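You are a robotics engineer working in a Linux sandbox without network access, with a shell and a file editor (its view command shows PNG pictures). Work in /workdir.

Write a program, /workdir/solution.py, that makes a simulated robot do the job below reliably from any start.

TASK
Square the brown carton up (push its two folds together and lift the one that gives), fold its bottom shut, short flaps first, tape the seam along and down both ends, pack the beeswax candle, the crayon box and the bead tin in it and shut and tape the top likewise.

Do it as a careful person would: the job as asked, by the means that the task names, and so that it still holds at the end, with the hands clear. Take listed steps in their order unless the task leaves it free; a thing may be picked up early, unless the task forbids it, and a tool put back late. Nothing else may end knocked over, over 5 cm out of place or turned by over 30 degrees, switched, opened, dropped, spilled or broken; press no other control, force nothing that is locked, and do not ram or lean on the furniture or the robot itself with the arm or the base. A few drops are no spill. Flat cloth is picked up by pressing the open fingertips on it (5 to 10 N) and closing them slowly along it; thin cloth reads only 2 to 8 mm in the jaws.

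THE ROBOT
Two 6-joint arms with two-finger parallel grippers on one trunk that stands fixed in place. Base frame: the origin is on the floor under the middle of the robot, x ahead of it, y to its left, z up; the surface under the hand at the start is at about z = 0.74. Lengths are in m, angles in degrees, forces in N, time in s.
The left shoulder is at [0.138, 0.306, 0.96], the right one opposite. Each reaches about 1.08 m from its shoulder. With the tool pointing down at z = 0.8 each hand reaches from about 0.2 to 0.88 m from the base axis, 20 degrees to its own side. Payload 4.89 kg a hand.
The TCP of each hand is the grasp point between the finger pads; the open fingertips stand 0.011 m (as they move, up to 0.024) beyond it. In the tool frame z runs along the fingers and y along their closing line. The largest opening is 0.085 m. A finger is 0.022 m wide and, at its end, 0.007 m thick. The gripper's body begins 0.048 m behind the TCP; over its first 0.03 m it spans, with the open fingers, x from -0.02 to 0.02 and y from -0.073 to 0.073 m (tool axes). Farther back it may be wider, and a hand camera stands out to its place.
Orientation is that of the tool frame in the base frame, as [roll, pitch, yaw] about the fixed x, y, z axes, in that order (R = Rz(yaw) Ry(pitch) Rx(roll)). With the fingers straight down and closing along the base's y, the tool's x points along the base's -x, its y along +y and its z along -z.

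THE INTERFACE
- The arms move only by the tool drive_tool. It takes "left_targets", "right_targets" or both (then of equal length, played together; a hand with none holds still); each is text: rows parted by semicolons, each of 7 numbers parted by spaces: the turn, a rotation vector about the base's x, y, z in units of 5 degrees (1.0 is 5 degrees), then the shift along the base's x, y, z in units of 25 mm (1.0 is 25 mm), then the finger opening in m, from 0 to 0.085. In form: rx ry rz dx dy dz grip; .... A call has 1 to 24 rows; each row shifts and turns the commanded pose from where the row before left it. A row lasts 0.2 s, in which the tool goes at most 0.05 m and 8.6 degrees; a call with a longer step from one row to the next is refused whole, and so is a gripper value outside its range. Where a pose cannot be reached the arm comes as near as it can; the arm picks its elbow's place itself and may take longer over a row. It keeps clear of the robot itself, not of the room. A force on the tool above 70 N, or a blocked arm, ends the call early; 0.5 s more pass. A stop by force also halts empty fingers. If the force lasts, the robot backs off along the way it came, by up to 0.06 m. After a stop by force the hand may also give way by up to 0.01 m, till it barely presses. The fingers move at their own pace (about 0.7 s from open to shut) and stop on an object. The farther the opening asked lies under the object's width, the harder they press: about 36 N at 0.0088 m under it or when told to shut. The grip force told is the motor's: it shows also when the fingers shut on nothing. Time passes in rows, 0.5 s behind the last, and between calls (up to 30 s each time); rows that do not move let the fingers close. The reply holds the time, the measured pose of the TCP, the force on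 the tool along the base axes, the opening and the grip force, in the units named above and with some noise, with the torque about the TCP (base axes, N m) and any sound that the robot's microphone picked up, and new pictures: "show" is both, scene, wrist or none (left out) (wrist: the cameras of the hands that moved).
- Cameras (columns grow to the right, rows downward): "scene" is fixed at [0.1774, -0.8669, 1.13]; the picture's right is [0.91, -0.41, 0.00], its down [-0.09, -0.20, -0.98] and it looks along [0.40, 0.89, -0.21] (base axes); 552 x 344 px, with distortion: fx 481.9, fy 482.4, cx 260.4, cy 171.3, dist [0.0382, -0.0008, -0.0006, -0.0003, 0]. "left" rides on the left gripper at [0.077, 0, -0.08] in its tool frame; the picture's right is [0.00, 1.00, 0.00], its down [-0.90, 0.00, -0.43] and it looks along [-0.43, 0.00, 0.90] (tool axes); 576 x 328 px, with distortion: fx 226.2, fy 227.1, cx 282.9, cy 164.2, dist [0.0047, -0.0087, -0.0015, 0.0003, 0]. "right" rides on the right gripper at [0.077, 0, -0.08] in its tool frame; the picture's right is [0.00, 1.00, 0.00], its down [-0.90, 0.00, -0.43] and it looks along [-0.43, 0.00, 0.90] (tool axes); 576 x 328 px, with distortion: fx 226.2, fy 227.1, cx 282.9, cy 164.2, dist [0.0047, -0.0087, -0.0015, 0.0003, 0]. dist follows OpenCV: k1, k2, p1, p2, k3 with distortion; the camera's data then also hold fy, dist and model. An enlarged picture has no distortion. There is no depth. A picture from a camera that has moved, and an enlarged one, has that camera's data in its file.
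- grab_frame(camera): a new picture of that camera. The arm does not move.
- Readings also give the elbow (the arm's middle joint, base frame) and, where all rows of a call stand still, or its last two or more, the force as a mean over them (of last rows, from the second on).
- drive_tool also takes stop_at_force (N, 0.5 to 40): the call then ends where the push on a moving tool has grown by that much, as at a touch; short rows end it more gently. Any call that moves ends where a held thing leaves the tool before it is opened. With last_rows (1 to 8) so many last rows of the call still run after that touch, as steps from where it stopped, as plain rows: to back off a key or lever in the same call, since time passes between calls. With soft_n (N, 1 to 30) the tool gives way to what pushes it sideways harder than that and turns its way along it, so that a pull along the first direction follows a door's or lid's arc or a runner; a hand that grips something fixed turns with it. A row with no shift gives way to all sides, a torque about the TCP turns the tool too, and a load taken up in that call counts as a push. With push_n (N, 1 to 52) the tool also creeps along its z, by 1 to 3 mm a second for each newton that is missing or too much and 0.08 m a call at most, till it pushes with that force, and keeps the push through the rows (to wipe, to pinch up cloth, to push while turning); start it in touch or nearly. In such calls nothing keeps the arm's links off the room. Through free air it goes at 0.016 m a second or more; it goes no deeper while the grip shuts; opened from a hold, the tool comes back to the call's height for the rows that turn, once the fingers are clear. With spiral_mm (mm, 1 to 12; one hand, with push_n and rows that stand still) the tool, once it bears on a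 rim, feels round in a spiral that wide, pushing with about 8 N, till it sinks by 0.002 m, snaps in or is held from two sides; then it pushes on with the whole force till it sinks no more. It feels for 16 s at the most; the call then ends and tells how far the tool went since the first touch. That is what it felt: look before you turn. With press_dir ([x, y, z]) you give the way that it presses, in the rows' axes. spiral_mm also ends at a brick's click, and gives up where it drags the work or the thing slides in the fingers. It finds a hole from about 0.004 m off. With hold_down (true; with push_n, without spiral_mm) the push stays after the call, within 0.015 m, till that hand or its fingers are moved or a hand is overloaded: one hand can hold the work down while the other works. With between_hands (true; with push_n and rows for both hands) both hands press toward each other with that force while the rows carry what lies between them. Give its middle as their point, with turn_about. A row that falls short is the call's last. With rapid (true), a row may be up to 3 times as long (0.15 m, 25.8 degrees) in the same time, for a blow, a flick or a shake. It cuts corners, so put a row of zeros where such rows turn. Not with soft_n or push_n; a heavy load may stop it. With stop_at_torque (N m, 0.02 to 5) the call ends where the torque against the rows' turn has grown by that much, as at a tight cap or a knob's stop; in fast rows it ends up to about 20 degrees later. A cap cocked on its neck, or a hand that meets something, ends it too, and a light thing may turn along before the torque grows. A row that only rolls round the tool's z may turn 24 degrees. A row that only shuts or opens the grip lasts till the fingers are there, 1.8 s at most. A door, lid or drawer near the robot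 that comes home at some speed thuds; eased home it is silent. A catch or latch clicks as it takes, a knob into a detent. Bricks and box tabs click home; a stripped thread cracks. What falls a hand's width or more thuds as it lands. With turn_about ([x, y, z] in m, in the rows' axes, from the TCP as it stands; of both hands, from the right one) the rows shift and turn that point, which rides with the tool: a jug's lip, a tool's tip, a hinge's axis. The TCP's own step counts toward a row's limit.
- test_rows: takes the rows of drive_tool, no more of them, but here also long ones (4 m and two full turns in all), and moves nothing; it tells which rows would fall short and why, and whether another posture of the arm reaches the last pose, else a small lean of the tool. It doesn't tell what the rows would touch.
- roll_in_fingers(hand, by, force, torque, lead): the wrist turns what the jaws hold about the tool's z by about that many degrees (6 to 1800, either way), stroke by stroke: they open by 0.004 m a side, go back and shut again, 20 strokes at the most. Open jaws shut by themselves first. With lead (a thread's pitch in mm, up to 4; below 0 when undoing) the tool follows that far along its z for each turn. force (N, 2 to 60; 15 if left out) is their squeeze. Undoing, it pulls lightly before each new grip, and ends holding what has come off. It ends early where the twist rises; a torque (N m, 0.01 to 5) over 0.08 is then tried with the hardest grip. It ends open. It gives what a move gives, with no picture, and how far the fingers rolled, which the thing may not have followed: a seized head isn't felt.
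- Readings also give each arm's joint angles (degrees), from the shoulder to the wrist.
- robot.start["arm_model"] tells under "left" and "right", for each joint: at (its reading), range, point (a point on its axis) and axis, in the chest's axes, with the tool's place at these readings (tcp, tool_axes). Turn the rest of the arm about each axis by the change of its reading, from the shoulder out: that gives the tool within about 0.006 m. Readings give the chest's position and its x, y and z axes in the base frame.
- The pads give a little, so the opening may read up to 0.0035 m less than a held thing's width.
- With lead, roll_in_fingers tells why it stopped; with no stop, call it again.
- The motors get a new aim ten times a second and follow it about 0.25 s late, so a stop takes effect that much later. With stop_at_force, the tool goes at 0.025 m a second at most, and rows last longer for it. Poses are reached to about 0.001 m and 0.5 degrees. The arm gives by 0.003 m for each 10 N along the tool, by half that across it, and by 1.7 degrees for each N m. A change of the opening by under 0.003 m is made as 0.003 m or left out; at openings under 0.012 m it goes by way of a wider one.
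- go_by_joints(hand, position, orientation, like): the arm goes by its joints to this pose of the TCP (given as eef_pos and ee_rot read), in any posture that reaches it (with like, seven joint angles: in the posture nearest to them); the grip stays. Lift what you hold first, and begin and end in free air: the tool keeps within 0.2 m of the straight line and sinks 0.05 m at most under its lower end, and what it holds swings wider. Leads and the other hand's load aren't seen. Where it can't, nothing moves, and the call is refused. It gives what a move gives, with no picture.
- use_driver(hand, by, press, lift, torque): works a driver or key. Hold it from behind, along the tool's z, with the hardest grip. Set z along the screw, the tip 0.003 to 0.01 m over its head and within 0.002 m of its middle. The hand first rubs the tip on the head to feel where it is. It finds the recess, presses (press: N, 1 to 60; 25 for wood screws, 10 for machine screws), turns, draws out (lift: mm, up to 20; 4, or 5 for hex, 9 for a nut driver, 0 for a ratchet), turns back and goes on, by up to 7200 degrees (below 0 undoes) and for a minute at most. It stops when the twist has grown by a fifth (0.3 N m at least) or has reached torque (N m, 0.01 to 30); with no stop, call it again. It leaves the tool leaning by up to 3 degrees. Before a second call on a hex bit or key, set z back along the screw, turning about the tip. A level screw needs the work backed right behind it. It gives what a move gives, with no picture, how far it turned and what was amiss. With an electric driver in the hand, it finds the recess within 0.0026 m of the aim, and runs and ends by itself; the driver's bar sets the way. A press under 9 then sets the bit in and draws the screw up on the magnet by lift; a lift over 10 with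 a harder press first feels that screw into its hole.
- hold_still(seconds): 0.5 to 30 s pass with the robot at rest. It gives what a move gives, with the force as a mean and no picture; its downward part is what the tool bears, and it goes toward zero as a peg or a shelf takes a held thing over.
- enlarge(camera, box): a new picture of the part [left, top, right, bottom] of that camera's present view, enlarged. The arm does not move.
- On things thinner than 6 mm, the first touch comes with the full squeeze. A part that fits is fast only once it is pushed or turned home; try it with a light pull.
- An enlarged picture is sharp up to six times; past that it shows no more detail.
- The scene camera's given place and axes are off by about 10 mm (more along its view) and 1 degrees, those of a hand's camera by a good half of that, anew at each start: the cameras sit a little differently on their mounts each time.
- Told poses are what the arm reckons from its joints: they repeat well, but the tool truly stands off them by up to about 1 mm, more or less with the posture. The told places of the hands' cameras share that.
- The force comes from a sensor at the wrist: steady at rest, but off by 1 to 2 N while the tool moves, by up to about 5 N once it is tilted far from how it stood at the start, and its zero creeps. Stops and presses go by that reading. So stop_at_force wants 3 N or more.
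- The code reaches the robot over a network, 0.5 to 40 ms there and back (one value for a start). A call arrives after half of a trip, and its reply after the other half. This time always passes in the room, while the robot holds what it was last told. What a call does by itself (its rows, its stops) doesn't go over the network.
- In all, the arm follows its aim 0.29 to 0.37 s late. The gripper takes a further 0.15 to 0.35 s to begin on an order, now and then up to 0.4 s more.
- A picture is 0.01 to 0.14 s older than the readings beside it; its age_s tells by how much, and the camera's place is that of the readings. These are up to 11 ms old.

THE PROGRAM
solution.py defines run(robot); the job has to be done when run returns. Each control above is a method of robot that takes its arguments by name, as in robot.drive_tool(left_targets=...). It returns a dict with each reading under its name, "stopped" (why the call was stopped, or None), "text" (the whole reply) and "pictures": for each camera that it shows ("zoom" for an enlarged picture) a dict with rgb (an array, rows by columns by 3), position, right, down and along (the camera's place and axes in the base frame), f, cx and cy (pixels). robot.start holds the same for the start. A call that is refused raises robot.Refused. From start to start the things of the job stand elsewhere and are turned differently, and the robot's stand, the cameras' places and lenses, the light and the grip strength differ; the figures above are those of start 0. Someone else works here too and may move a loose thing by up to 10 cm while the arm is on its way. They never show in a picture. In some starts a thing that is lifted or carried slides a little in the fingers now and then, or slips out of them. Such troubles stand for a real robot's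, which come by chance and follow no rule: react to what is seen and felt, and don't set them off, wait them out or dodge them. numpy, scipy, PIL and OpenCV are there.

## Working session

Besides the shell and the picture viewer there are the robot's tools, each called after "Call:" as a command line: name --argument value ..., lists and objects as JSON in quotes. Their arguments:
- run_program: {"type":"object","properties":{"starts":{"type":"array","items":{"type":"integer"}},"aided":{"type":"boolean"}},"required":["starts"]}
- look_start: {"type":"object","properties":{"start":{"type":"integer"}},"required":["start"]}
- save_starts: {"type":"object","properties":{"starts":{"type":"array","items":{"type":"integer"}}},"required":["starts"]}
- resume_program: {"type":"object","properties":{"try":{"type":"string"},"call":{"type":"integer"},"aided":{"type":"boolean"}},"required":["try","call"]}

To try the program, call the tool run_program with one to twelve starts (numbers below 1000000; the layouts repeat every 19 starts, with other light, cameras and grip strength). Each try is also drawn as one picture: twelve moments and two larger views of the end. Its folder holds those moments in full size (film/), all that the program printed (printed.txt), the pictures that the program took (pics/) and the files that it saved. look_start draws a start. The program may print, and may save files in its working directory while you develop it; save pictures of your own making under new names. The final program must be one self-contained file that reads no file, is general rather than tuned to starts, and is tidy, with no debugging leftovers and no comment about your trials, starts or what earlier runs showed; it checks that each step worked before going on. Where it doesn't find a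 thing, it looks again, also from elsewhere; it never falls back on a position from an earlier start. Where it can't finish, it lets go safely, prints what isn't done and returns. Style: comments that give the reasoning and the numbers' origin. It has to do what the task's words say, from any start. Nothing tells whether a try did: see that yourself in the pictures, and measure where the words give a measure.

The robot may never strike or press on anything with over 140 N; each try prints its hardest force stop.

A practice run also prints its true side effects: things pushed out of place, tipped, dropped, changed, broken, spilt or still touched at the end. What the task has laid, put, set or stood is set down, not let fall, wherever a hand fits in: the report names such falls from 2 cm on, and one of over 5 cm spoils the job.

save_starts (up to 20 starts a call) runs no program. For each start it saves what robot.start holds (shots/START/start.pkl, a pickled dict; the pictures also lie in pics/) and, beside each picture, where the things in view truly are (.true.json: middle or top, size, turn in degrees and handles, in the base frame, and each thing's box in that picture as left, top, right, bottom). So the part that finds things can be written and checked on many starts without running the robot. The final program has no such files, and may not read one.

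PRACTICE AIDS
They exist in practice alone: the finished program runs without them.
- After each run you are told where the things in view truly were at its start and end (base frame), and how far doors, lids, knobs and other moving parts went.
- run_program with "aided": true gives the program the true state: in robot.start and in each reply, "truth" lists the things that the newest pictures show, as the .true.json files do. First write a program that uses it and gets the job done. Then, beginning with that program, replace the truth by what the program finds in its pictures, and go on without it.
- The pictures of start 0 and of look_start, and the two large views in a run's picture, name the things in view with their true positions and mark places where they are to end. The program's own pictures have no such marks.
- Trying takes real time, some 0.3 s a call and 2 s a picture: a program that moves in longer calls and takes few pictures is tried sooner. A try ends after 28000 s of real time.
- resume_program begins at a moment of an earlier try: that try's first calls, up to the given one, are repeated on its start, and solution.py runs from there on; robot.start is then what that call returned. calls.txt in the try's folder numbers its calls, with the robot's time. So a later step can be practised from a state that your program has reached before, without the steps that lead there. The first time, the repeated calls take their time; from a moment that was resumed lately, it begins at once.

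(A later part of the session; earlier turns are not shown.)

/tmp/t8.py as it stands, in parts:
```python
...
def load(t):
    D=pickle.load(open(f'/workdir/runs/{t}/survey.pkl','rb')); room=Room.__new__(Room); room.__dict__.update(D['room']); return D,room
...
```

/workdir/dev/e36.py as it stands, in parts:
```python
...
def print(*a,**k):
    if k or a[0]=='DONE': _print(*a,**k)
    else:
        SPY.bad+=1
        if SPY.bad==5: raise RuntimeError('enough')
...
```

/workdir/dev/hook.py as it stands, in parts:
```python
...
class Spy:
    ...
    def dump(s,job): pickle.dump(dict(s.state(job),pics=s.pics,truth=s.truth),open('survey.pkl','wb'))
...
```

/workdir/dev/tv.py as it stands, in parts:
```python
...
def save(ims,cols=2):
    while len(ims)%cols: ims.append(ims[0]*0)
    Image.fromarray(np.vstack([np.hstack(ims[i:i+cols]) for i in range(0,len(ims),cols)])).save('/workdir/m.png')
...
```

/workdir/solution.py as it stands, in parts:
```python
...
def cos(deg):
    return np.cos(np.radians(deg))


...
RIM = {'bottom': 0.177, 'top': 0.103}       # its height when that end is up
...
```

Call:
run_program --starts '[3002,3003,3004,3007,3009,3010,3014,3015,3017,3018,3019,3020]' --aided false

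```text
start 3002: the program ran to its end; ended at 645 s after 336 calls; force stops 0; side effects: none; picture: runs/083_start3002/film.png
truly, at the start (base frame, m): brown carton middle [0.681, 0.166, 0.742], turned -95.0 degrees; beeswax candle middle [0.693, 0.388, 0.765], turned -3.0 degrees; brown carton inside top [0.636, 0.169, 0.818], turned -95.0 degrees; crayon box middle [0.697, 0.475, 0.763], turned -3.0 degrees; bead tin middle [0.701, 0.563, 0.763], turned -3.0 degrees; brown carton back bottom flap middle [0.58, 0.024, 0.751], turned to 0.0 degrees (shut 90.0, open 0.0); red project board middle [0.697, 0.475, 0.744], turned -3.0 degrees; brown carton right bottom flap middle [0.581, -0.012, 0.744], turned to -0.0 degrees (shut 90.0, open 0.0); brown carton back wall middle [0.668, 0.016, 0.751], turned to 178.0 degrees (shut 90.0, open 0.0); brown carton front bottom flap middle [0.592, 0.173, 0.742], turned to 0.0 degrees (shut 90.0, open 0.0); brown carton back top flap middle [0.757, 0.009, 0.751], turned to 0.0 degrees (shut 90.0, open 0.0); brown carton left bottom flap middle [0.599, 0.208, 0.748], turned to 0.0 degrees (shut 90.0, open 0.0); brown carton left wall middle [0.684, 0.201, 0.748], turned to 2.0 degrees (shut 90.0, open 0.0); blue tape gun middle [0.707, -0.202, 0.769], turned -1.0 degrees; brown carton front top flap middle [0.769, 0.158, 0.742], turned to 0.0 degrees (shut 90.0, open 0.0); brown carton left top flap middle [0.768, 0.194, 0.748], turned to 0.0 degrees (shut 90.0, open 0.0)
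truly, at the end (base frame, m): brown carton middle [0.635, 0.176, 0.792], turned -1.0 degrees; red project board middle [0.697, 0.475, 0.744], turned -3.0 degrees
truly, parts that move: brown carton back bottom flap turns from 90 (shut) to 0 (open) degrees: 0 at the start, 0 to 90.2 on the way, 90 at the end; brown carton right bottom flap turns from 90 (shut) to 0 (open) degrees: -0 at the start, -0 to 100 on the way, 89.7 at the end; brown carton back wall turns from 90 (shut) to 0 (open) degrees: 178 at the start, 45 to 178 on the way, 91.9 at the end; brown carton front bottom flap turns from 90 (shut) to 0 (open) degrees: 0 at the start, 0 to 90.3 on the way, 90 at the end; brown carton back top flap turns from 90 (shut) to 0 (open) degrees: 0 at the start, 0 to 90.3 on the way, 90 at the end; brown carton left bottom flap turns from 90 (shut) to 0 (open) degrees: 0 at the start, 0 to 96.2 on the way, 89.7 at the end; brown carton left wall turns from 90 (shut) to 0 (open) degrees: 2 at the start, 2 to 135.1 on the way, 88.1 at the end; brown carton front top flap turns from 90 (shut) to 0 (open) degrees: 0 at the start, 0 to 90.3 on the way, 90.3 at the end
The carton is packed, and taped at its bottom and its top.

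start 3003: the program ran to its end; ended at 614 s after 341 calls; force stops 0; side effects: none; picture: runs/083_start3003/film.png
truly, at the start (base frame, m): brown carton middle [0.643, 0.218, 0.742], turned -104.0 degrees; beeswax candle middle [0.634, 0.462, 0.765], turned -80.0 degrees; brown carton inside top [0.6, 0.228, 0.818], turned -104.0 degrees; crayon box middle [0.721, 0.477, 0.763], turned -80.0 degrees; bead tin middle [0.808, 0.491, 0.763], turned -80.0 degrees; brown carton back wall middle [0.608, 0.072, 0.751], turned to 178.0 degrees (shut 90.0, open 0.0); brown carton right bottom flap middle [0.517, 0.058, 0.744], turned to -0.0 degrees (shut 90.0, open 0.0); brown carton back bottom flap middle [0.522, 0.093, 0.751], turned to 0.0 degrees (shut 90.0, open 0.0); brown carton back top flap middle [0.694, 0.051, 0.751], turned to 0.0 degrees (shut 90.0, open 0.0); blue tape gun middle [0.645, -0.188, 0.769], turned -8.0 degrees; red project board middle [0.721, 0.477, 0.744], turned -80.0 degrees; brown carton front bottom flap middle [0.557, 0.239, 0.742], turned to 0.1 degrees (shut 90.0, open 0.0); brown carton front top flap middle [0.729, 0.197, 0.742], turned to 0.1 degrees (shut 90.0, open 0.0); brown carton left wall middle [0.651, 0.252, 0.748], turned to 2.0 degrees (shut 90.0, open 0.0); brown carton left bottom flap middle [0.569, 0.272, 0.748], turned to 0.0 degrees (shut 90.0, open 0.0); brown carton left top flap middle [0.734, 0.232, 0.748], turned to 0.0 degrees (shut 90.0, open 0.0)
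truly, at the end (base frame, m): brown carton middle [0.607, 0.205, 0.792], turned -1.0 degrees; pink t-shirt middle [0.811, -0.407, 0.772], its own corners (two of the hem, then the upper outer ends) [[0.709, -0.434, 0.742], [0.798, -0.449, 0.741], [0.884, -0.479, 0.743], [0.773, -0.314, 0.741]], the middle of its top edge [0.907, -0.373, 0.749], 23% lying open; red project board middle [0.721, 0.477, 0.744], turned -80.0 degrees
truly, parts that move: brown carton back wall turns from 90 (shut) to 0 (open) degrees: 178 at the start, 45 to 178 on the way, 91.9 at the end; brown carton right bottom flap turns from 90 (shut) to 0 (open) degrees: -0 at the start, -0 to 99.4 on the way, 89.7 at the end; brown carton back bottom flap turns from 90 (shut) to 0 (open) degrees: 0 at the start, -0.8 to 90 on the way, 90 at the end; brown carton back top flap turns from 90 (shut) to 0 (open) degrees: 0 at the start, 0 to 90.2 on the way, 89.8 at the end; brown carton front bottom flap turns from 90 (shut) to 0 (open) degrees: 0.1 at the start, 0.1 to 90.3 on the way, 90 at the end; brown carton front top flap turns from 90 (shut) to 0 (open) degrees: 0.1 at the start, 0.1 to 90.3 on the way, 90.3 at the end; brown carton left wall turns from 90 (shut) to 0 (open) degrees: 2 at the start, 2 to 135.1 on the way, 88 at the end; brown carton left bottom flap turns from 90 (shut) to 0 (open) degrees: 0 at the start, 0 to 96 on the way, 89.7 at the end
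The carton is packed, and taped at its bottom and its top.

start 3004: the program ran to its end; ended at 656 s after 351 calls; force stops 0; side effects: none; picture: runs/083_start3004/film.png
truly, at the start (base frame, m): brown carton middle [0.644, 0.095, 0.742], turned -68.0 degrees; beeswax candle middle [0.725, 0.379, 0.765], turned 108.0 degrees; brown carton inside top [0.603, 0.078, 0.818], turned -68.0 degrees; crayon box middle [0.641, 0.352, 0.763], turned 108.0 degrees; bead tin middle [0.557, 0.324, 0.763], turned 108.0 degrees; brown carton back bottom flap middle [0.619, -0.078, 0.751], turned to 0.0 degrees (shut 90.0, open 0.0); brown carton front bottom flap middle [0.562, 0.061, 0.742], turned to 0.0 degrees (shut 90.0, open 0.0); brown carton right bottom flap middle [0.636, -0.109, 0.744], turned to -0.0 degrees (shut 90.0, open 0.0); brown carton left bottom flap middle [0.552, 0.095, 0.748], turned to 0.0 degrees (shut 90.0, open 0.0); brown carton back wall middle [0.701, -0.044, 0.751], turned to 178.0 degrees (shut 90.0, open 0.0); brown carton left wall middle [0.631, 0.127, 0.748], turned to 2.0 degrees (shut 90.0, open 0.0); red project board middle [0.641, 0.352, 0.744], turned 108.0 degrees; brown carton back top flap middle [0.784, -0.01, 0.751], turned to 0.0 degrees (shut 90.0, open 0.0); blue tape gun middle [0.654, -0.254, 0.769], turned 0.0 degrees; brown carton front top flap middle [0.727, 0.129, 0.742], turned to 0.0 degrees (shut 90.0, open 0.0); brown carton left top flap middle [0.71, 0.16, 0.748], turned to 0.0 degrees (shut 90.0, open 0.0)
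truly, at the end (base frame, m): brown carton middle [0.663, 0.148, 0.792], turned -11.0 degrees; pink t-shirt middle [0.811, -0.457, 0.772], its own corners (two of the hem, then the upper outer ends) [[0.709, -0.484, 0.742], [0.798, -0.499, 0.741], [0.884, -0.529, 0.743], [0.773, -0.364, 0.741]], the middle of its top edge [0.907, -0.423, 0.749], 23% lying open
truly, parts that move: brown carton back bottom flap turns from 90 (shut) to 0 (open) degrees: 0 at the start, -0.8 to 90.1 on the way, 90 at the end; brown carton front bottom flap turns from 90 (shut) to 0 (open) degrees: 0 at the start, 0 to 90.3 on the way, 90 at the end; brown carton right bottom flap turns from 90 (shut) to 0 (open) degrees: -0 at the start, -0 to 98.4 on the way, 89.7 at the end; brown carton left bottom flap turns from 90 (shut) to 0 (open) degrees: 0 at the start, 0 to 96.7 on the way, 89.7 at the end; brown carton back wall turns from 90 (shut) to 0 (open) degrees: 178 at the start, 45 to 178 on the way, 91.6 at the end; brown carton left wall turns from 90 (shut) to 0 (open) degrees: 2 at the start, 2 to 135.1 on the way, 88.4 at the end; brown carton back top flap turns from 90 (shut) to 0 (open) degrees: 0 at the start, -0.1 to 89.9 on the way, 89.7 at the end; brown carton front top flap turns from 90 (shut) to 0 (open) degrees: 0 at the start, 0 to 90.3 on the way, 90.1 at the end
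The carton is packed, and taped at its bottom and its top.

start 3007: the program ran to its end; ended at 716 s after 389 calls; force stops 0; side effects: none; picture: runs/083_start3007/film.png
truly, at the start (base frame, m): brown carton middle [0.655, 0.106, 0.742], turned -67.0 degrees; beeswax candle middle [0.698, 0.321, 0.765], turned 14.0 degrees; brown carton inside top [0.614, 0.089, 0.818], turned -67.0 degrees; crayon box middle [0.677, 0.406, 0.763], turned 14.0 degrees; bead tin middle [0.657, 0.492, 0.763], turned 14.0 degrees; brown carton back bottom flap middle [0.632, -0.066, 0.751], turned to 0.0 degrees (shut 90.0, open 0.0); brown carton right bottom flap middle [0.649, -0.097, 0.744], turned to -0.0 degrees (shut 90.0, open 0.0); brown carton back wall middle [0.714, -0.031, 0.751], turned to 178.0 degrees (shut 90.0, open 0.0); brown carton front bottom flap middle [0.573, 0.072, 0.742], turned to 0.0 degrees (shut 90.0, open 0.0); brown carton left bottom flap middle [0.563, 0.105, 0.748], turned to 0.0 degrees (shut 90.0, open 0.0); blue tape gun middle [0.662, -0.264, 0.769], turned 5.0 degrees; red project board middle [0.677, 0.406, 0.744], turned 14.0 degrees; brown carton left wall middle [0.641, 0.139, 0.748], turned to 2.0 degrees (shut 90.0, open 0.0); brown carton back top flap middle [0.795, 0.003, 0.751], turned to 0.0 degrees (shut 90.0, open 0.0); brown carton front top flap middle [0.737, 0.141, 0.742], turned to 0.0 degrees (shut 90.0, open 0.0); brown carton left top flap middle [0.719, 0.172, 0.748], turned to 0.0 degrees (shut 90.0, open 0.0)
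truly, at the end (base frame, m): brown carton middle [0.664, 0.124, 0.792], turned -16.0 degrees; red project board middle [0.677, 0.406, 0.744], turned 14.0 degrees
truly, parts that move: brown carton back bottom flap turns from 90 (shut) to 0 (open) degrees: 0 at the start, 0 to 90.3 on the way, 90 at the end; brown carton right bottom flap turns from 90 (shut) to 0 (open) degrees: -0 at the start, -0 to 97.1 on the way, 89.7 at the end; brown carton back wall turns from 90 (shut) to 0 (open) degrees: 178 at the start, 45 to 178 on the way, 91.1 at the end; brown carton front bottom flap turns from 90 (shut) to 0 (open) degrees: 0 at the start, 0 to 90.3 on the way, 90 at the end; brown carton left bottom flap turns from 90 (shut) to 0 (open) degrees: 0 at the start, 0 to 96.7 on the way, 89.7 at the end; brown carton left wall turns from 90 (shut) to 0 (open) degrees: 2 at the start, 2 to 135.1 on the way, 88.9 at the end; brown carton back top flap turns from 90 (shut) to 0 (open) degrees: 0 at the start, 0 to 89.8 on the way, 89.7 at the end; brown carton front top flap turns from 90 (shut) to 0 (open) degrees: 0 at the start, 0 to 90.3 on the way, 90 at the end
pack the crayon box: the crayon box has slipped out of the fingers
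pack the bead tin: the fingers have missed the bead tin
The carton is packed, and taped at its bottom and its top.

start 3009: the program ran to its end; ended at 652 s after 352 calls; force stops 0; side effects: none; picture: runs/083_start3009/film.png
truly, at the start (base frame, m): brown carton middle [0.632, 0.119, 0.742], turned -79.0 degrees; beeswax candle middle [0.785, 0.408, 0.765], turned 88.0 degrees; brown carton inside top [0.588, 0.111, 0.818], turned -79.0 degrees; crayon box middle [0.697, 0.412, 0.763], turned 88.0 degrees; bead tin middle [0.609, 0.415, 0.763], turned 88.0 degrees; brown carton back bottom flap middle [0.572, -0.044, 0.751], turned to 0.0 degrees (shut 90.0, open 0.0); brown carton right bottom flap middle [0.583, -0.078, 0.744], turned to -0.0 degrees (shut 90.0, open 0.0); brown carton back wall middle [0.66, -0.028, 0.751], turned to 178.0 degrees (shut 90.0, open 0.0); brown carton right wall middle [0.666, -0.062, 0.744], turned to 2.0 degrees (shut 90.0, open 0.0); brown carton front bottom flap middle [0.544, 0.103, 0.742], turned to 0.0 degrees (shut 90.0, open 0.0); brown carton back top flap middle [0.747, -0.011, 0.751], turned to 0.0 degrees (shut 90.0, open 0.0); brown carton left bottom flap middle [0.542, 0.138, 0.748], turned to 0.0 degrees (shut 90.0, open 0.0); blue tape gun middle [0.624, -0.254, 0.769], turned -7.0 degrees; brown carton right top flap middle [0.75, -0.046, 0.744], turned to -0.0 degrees (shut 90.0, open 0.0); red project board middle [0.697, 0.412, 0.744], turned 88.0 degrees; brown carton left wall middle [0.625, 0.154, 0.748], turned to 2.0 degrees (shut 90.0, open 0.0)
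truly, at the end (base frame, m): brown carton middle [0.637, 0.176, 0.792], turned -6.0 degrees; blue tape gun middle [0.628, -0.255, 0.769], turned -7.0 degrees; pink t-shirt middle [0.811, -0.457, 0.772], its own corners (two of the hem, then the upper outer ends) [[0.709, -0.484, 0.742], [0.798, -0.499, 0.741], [0.884, -0.529, 0.743], [0.773, -0.364, 0.741]], the middle of its top edge [0.907, -0.423, 0.749], 23% lying open
truly, parts that move: brown carton back bottom flap turns from 90 (shut) to 0 (open) degrees: 0 at the start, -0.9 to 90.1 on the way, 90 at the end; brown carton right bottom flap turns from 90 (shut) to 0 (open) degrees: -0 at the start, -0 to 99.5 on the way, 89.7 at the end; brown carton back wall turns from 90 (shut) to 0 (open) degrees: 178 at the start, 45 to 178 on the way, 92.6 at the end; brown carton right wall turns from 90 (shut) to 0 (open) degrees: 2 at the start, 2 to 135.1 on the way, 87.4 at the end; brown carton front bottom flap turns from 90 (shut) to 0 (open) degrees: 0 at the start, 0 to 90.3 on the way, 90 at the end; brown carton back top flap turns from 90 (shut) to 0 (open) degrees: 0 at the start, 0 to 90.3 on the way, 89.9 at the end; brown carton left bottom flap turns from 90 (shut) to 0 (open) degrees: 0 at the start, 0 to 96.5 on the way, 89.7 at the end; brown carton right top flap turns from 90 (shut) to 0 (open) degrees: -0 at the start, -0 to 96.3 on the way, 90 at the end
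pack the crayon box: the fingers do not get down beside the crayon box
The carton is packed, and taped at its bottom and its top.

start 3010: the program ran to its end; ended at 705 s after 373 calls; force stops 0; side effects: none; picture: runs/083_start3010/film.png
truly, at the start (base frame, m): brown carton middle [0.628, -0.371, 0.742], turned -134.0 degrees; beeswax candle middle [0.846, -0.241, 0.765], turned -34.0 degrees; brown carton inside top [0.596, -0.34, 0.818], turned -134.0 degrees; crayon box middle [0.895, -0.168, 0.763], turned -34.0 degrees; bead tin middle [0.944, -0.094, 0.763], turned -34.0 degrees; brown carton back bottom flap middle [0.46, -0.416, 0.751], turned to 0.0 degrees (shut 90.0, open 0.0); brown carton back wall middle [0.524, -0.478, 0.751], turned to 178.0 degrees (shut 90.0, open 0.0); brown carton right bottom flap middle [0.438, -0.444, 0.744], turned to -0.0 degrees (shut 90.0, open 0.0); brown carton front bottom flap middle [0.564, -0.309, 0.742], turned to 0.0 degrees (shut 90.0, open 0.0); brown carton back top flap middle [0.588, -0.54, 0.751], turned to 0.0 degrees (shut 90.0, open 0.0); brown carton left bottom flap middle [0.592, -0.286, 0.748], turned to 0.0 degrees (shut 90.0, open 0.0); brown carton left wall middle [0.653, -0.345, 0.748], turned to 2.0 degrees (shut 90.0, open 0.0); brown carton front top flap middle [0.692, -0.432, 0.742], turned to 0.0 degrees (shut 90.0, open 0.0); brown carton left top flap middle [0.714, -0.405, 0.748], turned to 0.0 degrees (shut 90.0, open 0.0); blue tape gun middle [0.432, -0.628, 0.769], turned -48.0 degrees; leaflet middle [0.852, -0.637, 0.873], turned -129.0 degrees
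truly, at the end (base frame, m): brown carton middle [0.654, -0.233, 0.792], turned 1.0 degrees; blue tape gun middle [0.461, -0.629, 0.769], turned -69.0 degrees; pink t-shirt middle [0.392, -0.897, 0.772], its own corners (two of the hem, then the upper outer ends) [[0.301, -0.844, 0.742], [0.353, -0.917, 0.741], [0.392, -0.999, 0.743], [0.431, -0.804, 0.741]], the middle of its top edge [0.483, -0.941, 0.749], 23% lying open
truly, parts that move: brown carton back bottom flap turns from 90 (shut) to 0 (open) degrees: 0 at the start, 0 to 90 on the way, 90 at the end; brown carton back wall turns from 90 (shut) to 0 (open) degrees: 178 at the start, 45 to 178 on the way, 91.4 at the end; brown carton right bottom flap turns from 90 (shut) to 0 (open) degrees: -0 at the start, -0 to 96.3 on the way, 89.7 at the end; brown carton front bottom flap turns from 90 (shut) to 0 (open) degrees: 0 at the start, 0 to 90.1 on the way, 90 at the end; brown carton back top flap turns from 90 (shut) to 0 (open) degrees: 0 at the start, 0 to 90.1 on the way, 89.9 at the end; brown carton left bottom flap turns from 90 (shut) to 0 (open) degrees: 0 at the start, 0 to 95 on the way, 89.7 at the end; brown carton left wall turns from 90 (shut) to 0 (open) degrees: 2 at the start, 2 to 135.1 on the way, 88.6 at the end; brown carton front top flap turns from 90 (shut) to 0 (open) degrees: 0 at the start, -0.3 to 90.3 on the way, 90.3 at the end
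The carton is packed, and taped at its bottom and its top.

start 3014: the program ran to its end; ended at 622 s after 345 calls; force stops 0; side effects: none; picture: runs/083_start3014/film.png
truly, at the start (base frame, m): brown carton middle [0.552, 0.066, 0.742], turned -73.0 degrees; beeswax candle middle [0.5, 0.478, 0.765], turned -137.0 degrees; brown carton inside top [0.51, 0.053, 0.818], turned -73.0 degrees; crayon box middle [0.559, 0.413, 0.763], turned -137.0 degrees; bead tin middle [0.619, 0.348, 0.763], turned -137.0 degrees; brown carton left wall middle [0.542, 0.1, 0.748], turned to 2.0 degrees (shut 90.0, open 0.0); red project board middle [0.559, 0.413, 0.744], turned -137.0 degrees; brown carton left bottom flap middle [0.461, 0.075, 0.748], turned to 0.0 degrees (shut 90.0, open 0.0); brown carton front bottom flap middle [0.467, 0.041, 0.742], turned to 0.0 degrees (shut 90.0, open 0.0); brown carton left top flap middle [0.623, 0.125, 0.748], turned to 0.0 degrees (shut 90.0, open 0.0); brown carton front top flap middle [0.637, 0.092, 0.742], turned to 0.0 degrees (shut 90.0, open 0.0); brown carton back wall middle [0.596, -0.077, 0.751], turned to 178.0 degrees (shut 90.0, open 0.0); brown carton back bottom flap middle [0.511, -0.103, 0.751], turned to 0.0 degrees (shut 90.0, open 0.0); brown carton back top flap middle [0.681, -0.051, 0.751], turned to 0.0 degrees (shut 90.0, open 0.0); blue tape gun middle [0.615, -0.254, 0.769], turned 5.0 degrees; leaflet middle [0.878, 0.19, 0.873], turned -70.0 degrees
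truly, at the end (base frame, m): brown carton middle [0.602, 0.149, 0.792], turned -12.0 degrees; red project board middle [0.559, 0.413, 0.744], turned -137.0 degrees; pink t-shirt middle [0.761, -0.457, 0.772], its own corners (two of the hem, then the upper outer ends) [[0.659, -0.484, 0.742], [0.748, -0.499, 0.741], [0.834, -0.529, 0.743], [0.723, -0.364, 0.741]], the middle of its top edge [0.857, -0.423, 0.749], 23% lying open; blue tape gun middle [0.614, -0.256, 0.769], turned 5.0 degrees
truly, parts that move: brown carton left wall turns from 90 (shut) to 0 (open) degrees: 2 at the start, 2 to 135.1 on the way, 88.1 at the end; brown carton left bottom flap turns from 90 (shut) to 0 (open) degrees: 0 at the start, 0 to 95.6 on the way, 89.7 at the end; brown carton front bottom flap turns from 90 (shut) to 0 (open) degrees: 0 at the start, 0 to 90.3 on the way, 90 at the end; brown carton left top flap turns from 90 (shut) to 0 (open) degrees: 0 at the start, 0 to 99.8 on the way, 89.8 at the end; brown carton front top flap turns from 90 (shut) to 0 (open) degrees: 0 at the start, -0.3 to 90.3 on the way, 90.1 at the end; brown carton back wall turns from 90 (shut) to 0 (open) degrees: 178 at the start, 45 to 178 on the way, 91.9 at the end; brown carton back bottom flap turns from 90 (shut) to 0 (open) degrees: 0 at the start, 0 to 90.3 on the way, 90 at the end; brown carton back top flap turns from 90 (shut) to 0 (open) degrees: 0 at the start, -0.2 to 90.3 on the way, 89.8 at the end
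The carton is packed, and taped at its bottom and its top.

start 3015: the program ran to its end; ended at 772 s after 398 calls; force stops 0; side effects: none; picture: runs/083_start3015/film.png
truly, at the start (base frame, m): beeswax candle middle [1.005, 0.036, 0.765], turned -9.0 degrees; brown carton inside top [0.753, -0.064, 0.818], turned -124.0 degrees; crayon box middle [1.018, 0.123, 0.763], turned -9.0 degrees; bead tin middle [1.031, 0.21, 0.763], turned -9.0 degrees; brown carton back wall middle [0.707, -0.213, 0.751], turned to 178.0 degrees (shut 90.0, open 0.0); brown carton back top flap middle [0.781, -0.262, 0.751], turned to 0.0 degrees (shut 90.0, open 0.0); brown carton back bottom flap middle [0.633, -0.164, 0.751], turned to 0.0 degrees (shut 90.0, open 0.0); brown carton right bottom flap middle [0.617, -0.196, 0.744], turned to -0.0 degrees (shut 90.0, open 0.0); blue tape gun middle [0.545, -0.357, 0.769], turned -46.0 degrees; brown carton front top flap middle [0.864, -0.138, 0.742], turned to 0.0 degrees (shut 90.0, open 0.0); brown carton front bottom flap middle [0.716, -0.039, 0.742], turned to 0.0 degrees (shut 90.0, open 0.0); brown carton left wall middle [0.809, -0.059, 0.748], turned to 2.0 degrees (shut 90.0, open 0.0); brown carton left top flap middle [0.88, -0.106, 0.748], turned to 0.0 degrees (shut 90.0, open 0.0); brown carton left bottom flap middle [0.739, -0.012, 0.748], turned to 0.0 degrees (shut 90.0, open 0.0)
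truly, at the end (base frame, m): brown carton middle [0.741, -0.033, 0.792], turned -5.0 degrees; pink t-shirt middle [0.533, -0.614, 0.772], its own corners (two of the hem, then the upper outer ends) [[0.442, -0.561, 0.742], [0.495, -0.634, 0.741], [0.533, -0.716, 0.743], [0.572, -0.521, 0.741]], the middle of its top edge [0.625, -0.658, 0.749], 23% lying open; blue tape gun middle [0.544, -0.356, 0.769], turned -46.0 degrees
truly, parts that move: brown carton back wall turns from 90 (shut) to 0 (open) degrees: 178 at the start, 45 to 178 on the way, 91.5 at the end; brown carton back top flap turns from 90 (shut) to 0 (open) degrees: 0 at the start, 0 to 90 on the way, 89.7 at the end; brown carton back bottom flap turns from 90 (shut) to 0 (open) degrees: 0 at the start, 0 to 90 on the way, 90 at the end; brown carton right bottom flap turns from 90 (shut) to 0 (open) degrees: -0 at the start, -0 to 96.2 on the way, 89.7 at the end; brown carton front top flap turns from 90 (shut) to 0 (open) degrees: 0 at the start, 0 to 90.1 on the way, 90.1 at the end; brown carton front bottom flap turns from 90 (shut) to 0 (open) degrees: 0 at the start, 0 to 90.1 on the way, 90 at the end; brown carton left wall turns from 90 (shut) to 0 (open) degrees: 2 at the start, 2 to 135.1 on the way, 88.5 at the end; brown carton left top flap turns from 90 (shut) to 0 (open) degrees: 0 at the start, 0 to 98.7 on the way, 89.8 at the end
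The carton is packed, and taped at its bottom and its top.

start 3017: the program ran to its end; ended at 670 s after 367 calls; force stops 0; side effects: none; picture: runs/083_start3017/film.png
truly, at the start (base frame, m): brown carton middle [0.606, 0.086, 0.742], turned -85.0 degrees; beeswax candle middle [0.538, 0.277, 0.765], turned 0.0 degrees; brown carton inside top [0.562, 0.082, 0.819], turned -85.0 degrees; crayon box middle [0.537, 0.365, 0.763], turned 0.0 degrees; bead tin middle [0.537, 0.453, 0.763], turned 0.0 degrees; brown carton back bottom flap middle [0.53, -0.071, 0.751], turned to 0.0 degrees (shut 90.0, open 0.0); brown carton back wall middle [0.619, -0.063, 0.751], turned to 178.0 degrees (shut 90.0, open 0.0); brown carton right bottom flap middle [0.537, -0.105, 0.744], turned to -0.0 degrees (shut 90.0, open 0.0); red project board middle [0.537, 0.365, 0.744], turned 0.0 degrees; blue tape gun middle [0.605, -0.23, 0.769], turned -13.0 degrees; brown carton back top flap middle [0.707, -0.056, 0.751], turned to 0.0 degrees (shut 90.0, open 0.0); brown carton front bottom flap middle [0.518, 0.079, 0.742], turned to -0.0 degrees (shut 90.0, open 0.0); brown carton left bottom flap middle [0.519, 0.114, 0.748], turned to 0.0 degrees (shut 90.0, open 0.0); brown carton left wall middle [0.603, 0.121, 0.748], turned to 2.0 degrees (shut 90.0, open 0.0); brown carton front top flap middle [0.695, 0.094, 0.742], turned to -0.0 degrees (shut 90.0, open 0.0); brown carton left top flap middle [0.688, 0.128, 0.748], turned to 0.0 degrees (shut 90.0, open 0.0)
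truly, at the end (base frame, m): brown carton middle [0.611, 0.189, 0.792], turned -4.0 degrees; pink t-shirt middle [0.761, -0.457, 0.772], its own corners (two of the hem, then the upper outer ends) [[0.659, -0.484, 0.742], [0.748, -0.499, 0.741], [0.834, -0.529, 0.743], [0.723, -0.364, 0.741]], the middle of its top edge [0.857, -0.423, 0.749], 23% lying open; blue tape gun middle [0.601, -0.23, 0.769], turned -14.0 degrees; red project board middle [0.537, 0.365, 0.744], turned 0.0 degrees
truly, parts that move: brown carton back bottom flap turns from 90 (shut) to 0 (open) degrees: 0 at the start, -0.6 to 90.1 on the way, 90 at the end; brown carton back wall turns from 90 (shut) to 0 (open) degrees: 178 at the start, 45 to 178 on the way, 91.6 at the end; brown carton right bottom flap turns from 90 (shut) to 0 (open) degrees: -0 at the start, -0 to 100.6 on the way, 89.7 at the end; brown carton back top flap turns from 90 (shut) to 0 (open) degrees: 0 at the start, 0 to 90 on the way, 89.7 at the end; brown carton front bottom flap turns from 90 (shut) to 0 (open) degrees: -0 at the start, -0 to 90.3 on the way, 90 at the end; brown carton left bottom flap turns from 90 (shut) to 0 (open) degrees: 0 at the start, 0 to 96.9 on the way, 89.7 at the end; brown carton left wall turns from 90 (shut) to 0 (open) degrees: 2 at the start, 2 to 135.1 on the way, 88.4 at the end; brown carton front top flap turns from 90 (shut) to 0 (open) degrees: -0 at the start, -0 to 90.3 on the way, 90.2 at the end
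The carton is packed, and taped at its bottom and its top.

start 3018: the program ran to its end; ended at 632 s after 336 calls; force stops 0; side effects: none; picture: runs/083_start3018/film.png
truly, at the start (base frame, m): brown carton middle [0.619, 0.198, 0.742], turned -116.0 degrees; beeswax candle middle [0.66, 0.566, 0.765], turned 126.0 degrees; brown carton inside top [0.579, 0.218, 0.818], turned -116.0 degrees; crayon box middle [0.589, 0.515, 0.763], turned 126.0 degrees; bead tin middle [0.517, 0.463, 0.763], turned 126.0 degrees; brown carton back bottom flap middle [0.473, 0.103, 0.751], turned to 0.0 degrees (shut 90.0, open 0.0); brown carton right bottom flap middle [0.461, 0.069, 0.744], turned to -0.0 degrees (shut 90.0, open 0.0); brown carton back wall middle [0.553, 0.063, 0.751], turned to 178.0 degrees (shut 90.0, open 0.0); brown carton back top flap middle [0.633, 0.024, 0.751], turned to 0.0 degrees (shut 90.0, open 0.0); red project board middle [0.589, 0.515, 0.744], turned 126.0 degrees; brown carton front bottom flap middle [0.539, 0.237, 0.742], turned to 0.0 degrees (shut 90.0, open 0.0); blue tape gun middle [0.59, -0.158, 0.769], turned -9.0 degrees; brown carton left bottom flap middle [0.558, 0.267, 0.748], turned to 0.0 degrees (shut 90.0, open 0.0); brown carton left wall middle [0.634, 0.229, 0.748], turned to 2.0 degrees (shut 90.0, open 0.0); brown carton front top flap middle [0.699, 0.159, 0.742], turned to 0.0 degrees (shut 90.0, open 0.0); brown carton left top flap middle [0.711, 0.192, 0.748], turned to 0.0 degrees (shut 90.0, open 0.0)
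truly, at the end (base frame, m): brown carton middle [0.562, 0.263, 0.792], turned 2.0 degrees; red project board middle [0.589, 0.515, 0.744], turned 126.0 degrees; pink t-shirt middle [0.761, -0.357, 0.772], its own corners (two of the hem, then the upper outer ends) [[0.659, -0.384, 0.742], [0.748, -0.399, 0.741], [0.833, -0.429, 0.743], [0.723, -0.264, 0.741]], the middle of its top edge [0.857, -0.323, 0.749], 23% lying open; blue tape gun middle [0.588, -0.158, 0.769], turned -9.0 degrees
truly, parts that move: brown carton back bottom flap turns from 90 (shut) to 0 (open) degrees: 0 at the start, 0 to 90.3 on the way, 90 at the end; brown carton right bottom flap turns from 90 (shut) to 0 (open) degrees: -0 at the start, -0 to 100.1 on the way, 89.7 at the end; brown carton back wall turns from 90 (shut) to 0 (open) degrees: 178 at the start, 45 to 178 on the way, 90.3 at the end; brown carton back top flap turns from 90 (shut) to 0 (open) degrees: 0 at the start, 0 to 90.3 on the way, 90 at the end; brown carton front bottom flap turns from 90 (shut) to 0 (open) degrees: 0 at the start, 0 to 90.3 on the way, 90 at the end; brown carton left bottom flap turns from 90 (shut) to 0 (open) degrees: 0 at the start, 0 to 96.3 on the way, 89.7 at the end; brown carton left wall turns from 90 (shut) to 0 (open) degrees: 2 at the start, 2 to 135.1 on the way, 89.7 at the end; brown carton front top flap turns from 90 (shut) to 0 (open) degrees: 0 at the start, 0 to 90.3 on the way, 90.3 at the end
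The carton is packed, and taped at its bottom and its top.

start 3019: the program ran to its end; ended at 616 s after 331 calls; force stops 0; side effects: none; picture: runs/083_start3019/film.png
truly, at the start (base frame, m): brown carton middle [0.666, 0.17, 0.742], turned -103.0 degrees; beeswax candle middle [0.583, 0.392, 0.765], turned -63.0 degrees; brown carton inside top [0.623, 0.18, 0.818], turned -103.0 degrees; crayon box middle [0.661, 0.432, 0.763], turned -63.0 degrees; bead tin middle [0.74, 0.472, 0.763], turned -63.0 degrees; brown carton back bottom flap middle [0.547, 0.043, 0.751], turned to 0.0 degrees (shut 90.0, open 0.0); brown carton back wall middle [0.634, 0.024, 0.751], turned to 178.0 degrees (shut 90.0, open 0.0); brown carton front bottom flap middle [0.58, 0.19, 0.742], turned to 0.0 degrees (shut 90.0, open 0.0); brown carton back top flap middle [0.72, 0.005, 0.751], turned to 0.0 degrees (shut 90.0, open 0.0); brown carton left bottom flap middle [0.591, 0.223, 0.748], turned to 0.0 degrees (shut 90.0, open 0.0); red project board middle [0.661, 0.432, 0.744], turned -63.0 degrees; brown carton left wall middle [0.674, 0.204, 0.748], turned to 2.0 degrees (shut 90.0, open 0.0); brown carton front top flap middle [0.753, 0.151, 0.742], turned to 0.0 degrees (shut 90.0, open 0.0); brown carton left top flap middle [0.757, 0.186, 0.748], turned to 0.0 degrees (shut 90.0, open 0.0); blue tape gun middle [0.713, -0.176, 0.769], turned 6.0 degrees; leaflet middle [0.936, 0.204, 0.873], turned -87.0 degrees
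truly, at the end (base frame, m): brown carton middle [0.643, 0.193, 0.792], turned -8.0 degrees; red project board middle [0.661, 0.432, 0.744], turned -63.0 degrees
truly, parts that move: brown carton back bottom flap turns from 90 (shut) to 0 (open) degrees: 0 at the start, -0.3 to 90.1 on the way, 90 at the end; brown carton back wall turns from 90 (shut) to 0 (open) degrees: 178 at the start, 45 to 178 on the way, 90.8 at the end; brown carton front bottom flap turns from 90 (shut) to 0 (open) degrees: 0 at the start, 0 to 90.3 on the way, 90 at the end; brown carton back top flap turns from 90 (shut) to 0 (open) degrees: 0 at the start, -0.2 to 90.1 on the way, 89.9 at the end; brown carton left bottom flap turns from 90 (shut) to 0 (open) degrees: 0 at the start, 0 to 95.8 on the way, 89.7 at the end; brown carton left wall turns from 90 (shut) to 0 (open) degrees: 2 at the start, 2 to 135.1 on the way, 89.2 at the end; brown carton front top flap turns from 90 (shut) to 0 (open) degrees: 0 at the start, 0 to 90.3 on the way, 90 at the end; brown carton left top flap turns from 90 (shut) to 0 (open) degrees: 0 at the start, 0 to 99.1 on the way, 89.7 at the end
The carton is packed, and taped at its bottom and its top.

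start 3020: the program ran to its end; ended at 669 s after 370 calls; force stops 0; side effects: none; picture: runs/083_start3020/film.png
truly, at the start (base frame, m): brown carton middle [0.677, 0.108, 0.742], turned -58.0 degrees; beeswax candle middle [0.529, 0.498, 0.765], turned -171.0 degrees; brown carton inside top [0.639, 0.085, 0.818], turned -58.0 degrees; crayon box middle [0.542, 0.411, 0.763], turned -171.0 degrees; bead tin middle [0.555, 0.324, 0.763], turned -171.0 degrees; red project board middle [0.542, 0.411, 0.744], turned -171.0 degrees; brown carton back bottom flap middle [0.682, -0.066, 0.751], turned to 0.0 degrees (shut 90.0, open 0.0); brown carton front bottom flap middle [0.602, 0.061, 0.742], turned to 0.0 degrees (shut 90.0, open 0.0); blue tape gun middle [0.637, -0.218, 0.769], turned -15.0 degrees; brown carton right bottom flap middle [0.704, -0.093, 0.744], turned to -0.0 degrees (shut 90.0, open 0.0); brown carton left bottom flap middle [0.586, 0.093, 0.748], turned to 0.0 degrees (shut 90.0, open 0.0); brown carton back wall middle [0.757, -0.018, 0.751], turned to 178.0 degrees (shut 90.0, open 0.0); brown carton right wall middle [0.776, -0.048, 0.744], turned to 2.0 degrees (shut 90.0, open 0.0); brown carton left wall middle [0.658, 0.138, 0.748], turned to 2.0 degrees (shut 90.0, open 0.0); brown carton back top flap middle [0.832, 0.029, 0.751], turned to 0.0 degrees (shut 90.0, open 0.0); brown carton front top flap middle [0.752, 0.156, 0.742], turned to 0.0 degrees (shut 90.0, open 0.0)
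truly, at the end (base frame, m): brown carton middle [0.635, 0.176, 0.792], turned -7.0 degrees; red project board middle [0.542, 0.411, 0.744], turned -171.0 degrees; pink t-shirt middle [0.811, -0.457, 0.772], its own corners (two of the hem, then the upper outer ends) [[0.709, -0.484, 0.742], [0.798, -0.499, 0.741], [0.884, -0.529, 0.743], [0.773, -0.364, 0.741]], the middle of its top edge [0.907, -0.423, 0.749], 23% lying open
truly, parts that move: brown carton back bottom flap turns from 90 (shut) to 0 (open) degrees: 0 at the start, -0.1 to 90 on the way, 90 at the end; brown carton front bottom flap turns from 90 (shut) to 0 (open) degrees: 0 at the start, 0 to 90.3 on the way, 90 at the end; brown carton right bottom flap turns from 90 (shut) to 0 (open) degrees: -0 at the start, -0 to 97.6 on the way, 89.7 at the end; brown carton left bottom flap turns from 90 (shut) to 0 (open) degrees: 0 at the start, 0 to 96.1 on the way, 89.7 at the end; brown carton back wall turns from 90 (shut) to 0 (open) degrees: 178 at the start, 45 to 178 on the way, 92.1 at the end; brown carton right wall turns from 90 (shut) to 0 (open) degrees: 2 at the start, 2 to 135 on the way, 87.9 at the end; brown carton left wall turns from 90 (shut) to 0 (open) degrees: 2 at the start, 2 to 135.1 on the way, 87.9 at the end; brown carton back top flap turns from 90 (shut) to 0 (open) degrees: 0 at the start, 0 to 90.3 on the way, 89.9 at the end
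The carton is packed, and taped at its bottom and its top.
```

```bash
cd /workdir; md5sum solution.py dev/final_083.py; python - <<'E'
import glob,json,numpy as np,importlib.util,pickle,subprocess
from PIL import Image,ImageDraw
sp=importlib.util.spec_from_file_location('s','solution.py'); s=importlib.util.module_from_spec(sp); sp.loader.exec_module(s)
rows=[]
for r in sorted(glob.glob('runs/083_*')):
    P=[(f[:-5]+'.png',json.load(open(f))) for f in sorted(glob.glob(r+'/pics/*.json')) if 'true' not in f and 'scene' not in f]
    out=[]
    for end in ('bottom','top'):
        z=0.74+s.RIM[end]+0.0045-0.03+0.23*s.cos(33)
        out.append([i for i,(f,j) in enumerate(P) if abs(j['position'][2]-z)<0.002 and j['along'][2]<-0.7 and i>8])
    print(r[-4:],len(P),[[P[i][0].split('/')[-1][:3] for i in o] for o in out])
    rows.append((r,P,out))
pickle.dump(rows,open('/tmp/rows.pkl','wb'))
def crop(f,box):
    m=Image.open(f).convert('RGB').crop(box).resize((180,180),Image.LANCZOS); ImageDraw.Draw(m).text((2,2),f.split('/')[1][-4:]+' '+f.split('/')[-1][:3],fill=(255,255,0)); return m
for part,sel in enumerate((rows[:6],rows[6:])):
    W=Image.new('RGB',(7*182,6*182))
    for k,(r,P,(b,t)) in enumerate(sel):
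        b,t=b[-2:],t[-2:]
        n=lambda i:int(P[i][0].split('/')[-1][:3])
        pair=lambda i:'left' in P[i][0] and 'right' in P[i+1][0] and n(i+1)-n(i)==1
        c=[i for i in range(b[1]+6,t[0]-4) if not pair(i-1) and not pair(i) and pair(i+1) and pair(i+3) and P[i][1]['along'][2]<-0.85 and P[i][1]['position'][2]>1.15]
        fs=[P[b[1]-1][0],P[b[0]][0],P[b[1]][0],P[c[-1]][0] if c else P[0][0],P[t[1]-1][0],P[t[0]][0],P[t[1]][0]]
        bx=[(158,68,418,328),(188,80,388,280),(188,110,388,310),(183,20,393,230),(158,68,418,328),(188,80,388,280),(188,110,388,310)]
        for j,(f,x) in enumerate(zip(fs,bx)): W.paste(crop(f,x),(182*j,182*k))
    W.save(f'/tmp/v{part}.png')
for r,P,(b,t) in rows:
    if r[-4:] in('3007','3009'): print(r[-4:],' '.join(P[i][0].split('/')[-1][:5]+':%.2f'%P[i][1]['position'][2] for i in range(b[-1]+10,t[-2]-8)))
E
```

```text
8082f6eaf6d3cbfd5c396c37f43647c7  solution.py
8082f6eaf6d3cbfd5c396c37f43647c7  dev/final_083.py
3002 77 [['162', '170'], ['369', '377']]
3003 77 [['163', '171'], ['374', '381']]
3004 79 [['175', '182'], ['384', '390']]
3007 88 [['179', '185'], ['425', '431']]
3009 82 [['163', '171'], ['386', '392']]
3010 83 [['192', '198'], ['409', '416']]
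3014 79 [['173'], ['378', '384']]
3015 85 [['176', '184'], ['434', '441']]
3017 85 [['192', '200'], ['400', '407']]
3018 77 [['165', '173'], ['371', '377']]
3019 77 [['161', '168'], ['365', '371']]
3020 83 [['202', '210'], ['406', '412']]Traceback (most recent call last):
  File "<stdin>", line 22, in <module>
IndexError: list index out of range
```

View /tmp/v0.png

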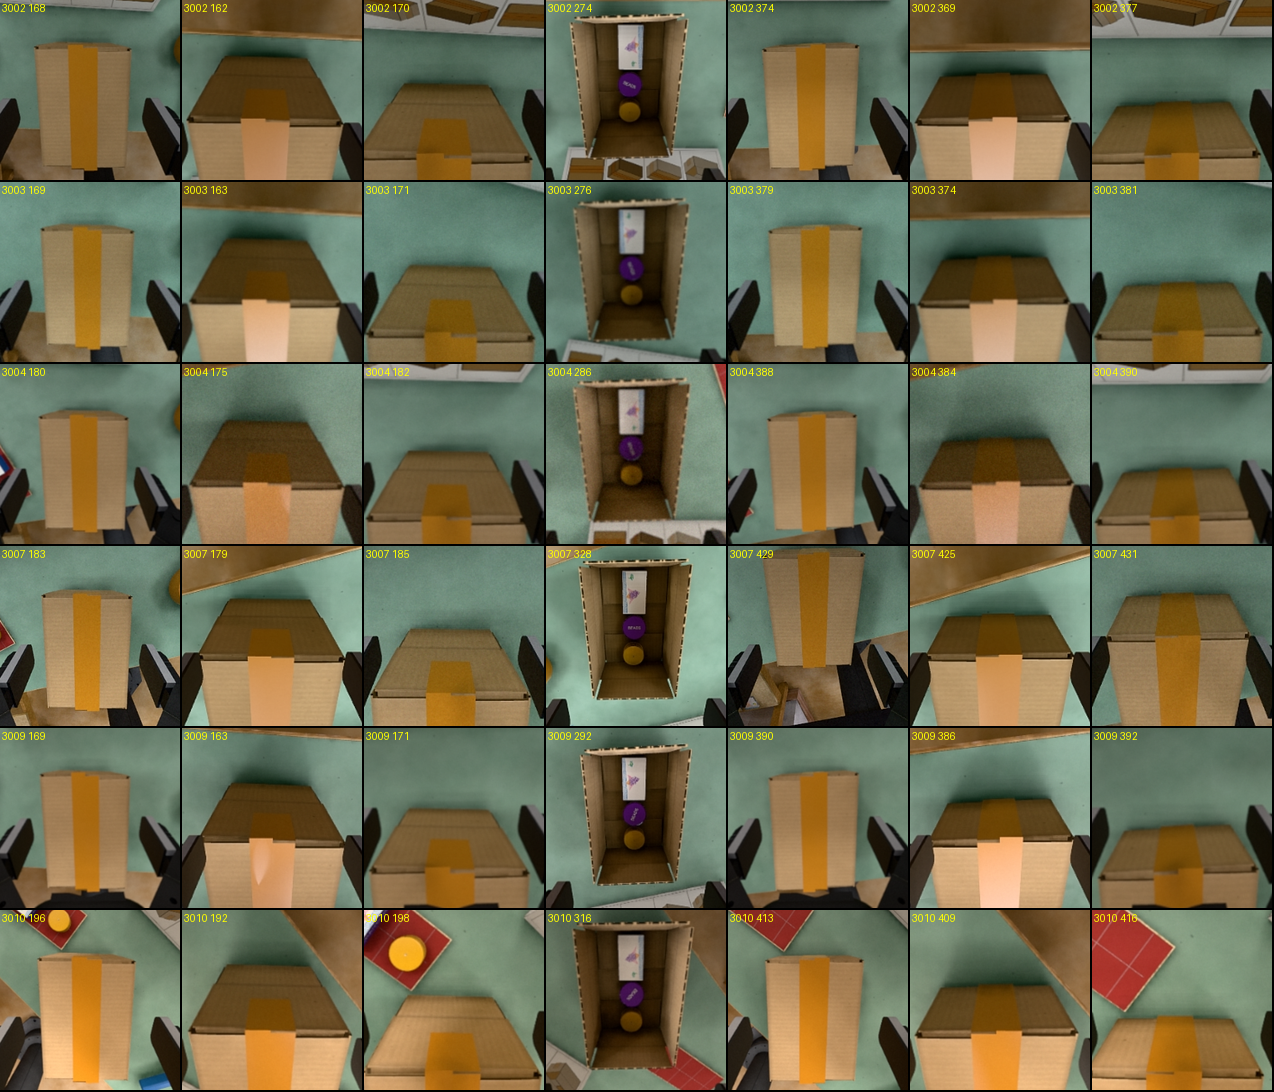

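View /tmp/v1.png

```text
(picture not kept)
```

```bash
cd /workdir && md5sum solution.py && rm -f /tmp/v1.png && python - <<'E'
import pickle,subprocess
from PIL import Image,ImageDraw
rows=pickle.load(open('/tmp/rows.pkl','rb'))
def crop(f,box):
    m=Image.open(f).convert('RGB').crop(box).resize((180,180),Image.LANCZOS); ImageDraw.Draw(m).text((2,2),f.split('/')[1][-4:]+' '+f.split('/')[-1][:3],fill=(255,255,0)); return m
W=Image.new('RGB',(7*182,6*182))
for k,(r,P,(b,t)) in enumerate(rows[6:]):
    if len(b)==1: b=[b[0],b[0]+2]
    n=lambda i:int(P[i][0].split('/')[-1][:3])
    pair=lambda i:'left' in P[i][0] and 'right' in P[i+1][0] and n(i+1)-n(i)==1
    c=[i for i in range(b[1]+6,t[0]-4) if not pair(i-1) and not pair(i) and pair(i+1) and pair(i+3) and P[i][1]['along'][2]<-0.85 and P[i][1]['position'][2]>1.15]
    fs=[P[b[1]-1][0],P[b[0]][0],P[b[1]][0],P[c[-1]][0] if c else P[0][0],P[t[1]-1][0],P[t[0]][0],P[t[1]][0]]
    bx=[(158,68,418,328),(188,80,388,280),(188,110,388,310),(183,20,393,230),(158,68,418,328),(188,80,388,280),(188,110,388,310)]
    for j,(f,x) in enumerate(zip(fs,bx)): W.paste(crop(f,x),(182*j,182*k))
W.save('/tmp/v2.png')
for r,P,(b,t) in rows:
    if r[-4:] in('3007','3009'): print(r[-4:],' '.join(P[i][0].split('/')[-1][:5]+':%.2f'%P[i][1]['position'][2] for i in range(b[-1]+10,t[-2]-8)))
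E
```

```text
8082f6eaf6d3cbfd5c396c37f43647c7  solution.py
3007 222_l:1.22 225_l:0.91 232_l:1.02 240_l:1.21 242_l:1.19 243_r:1.19 247_l:1.22 250_l:0.96 261_l:1.19 262_r:1.19 266_l:1.22 268_l:1.22 271_l:0.96 277_l:1.07 286_l:1.21 288_l:1.19 289_r:1.19 292_l:1.22 296_l:0.95 306_l:1.19 307_r:1.19 310_l:1.22 314_l:0.95 320_l:1.06 328_l:1.21 331_l:1.19 332_r:1.19 334_l:1.02 335_r:1.04 347_l:1.19
3009 206_l:1.22 209_l:0.91 216_l:1.02 225_l:1.21 227_l:1.19 228_r:1.19 231_l:1.22 234_l:0.96 243_l:1.19 244_r:1.19 247_l:1.22 250_l:1.22 253_l:0.96 259_l:1.07 268_l:1.21 270_l:1.19 271_r:1.19 274_l:1.22 277_l:0.95 284_l:1.05 292_l:1.21 295_l:1.19 296_r:1.19 298_l:1.02 299_r:1.04 311_l:1.19
```

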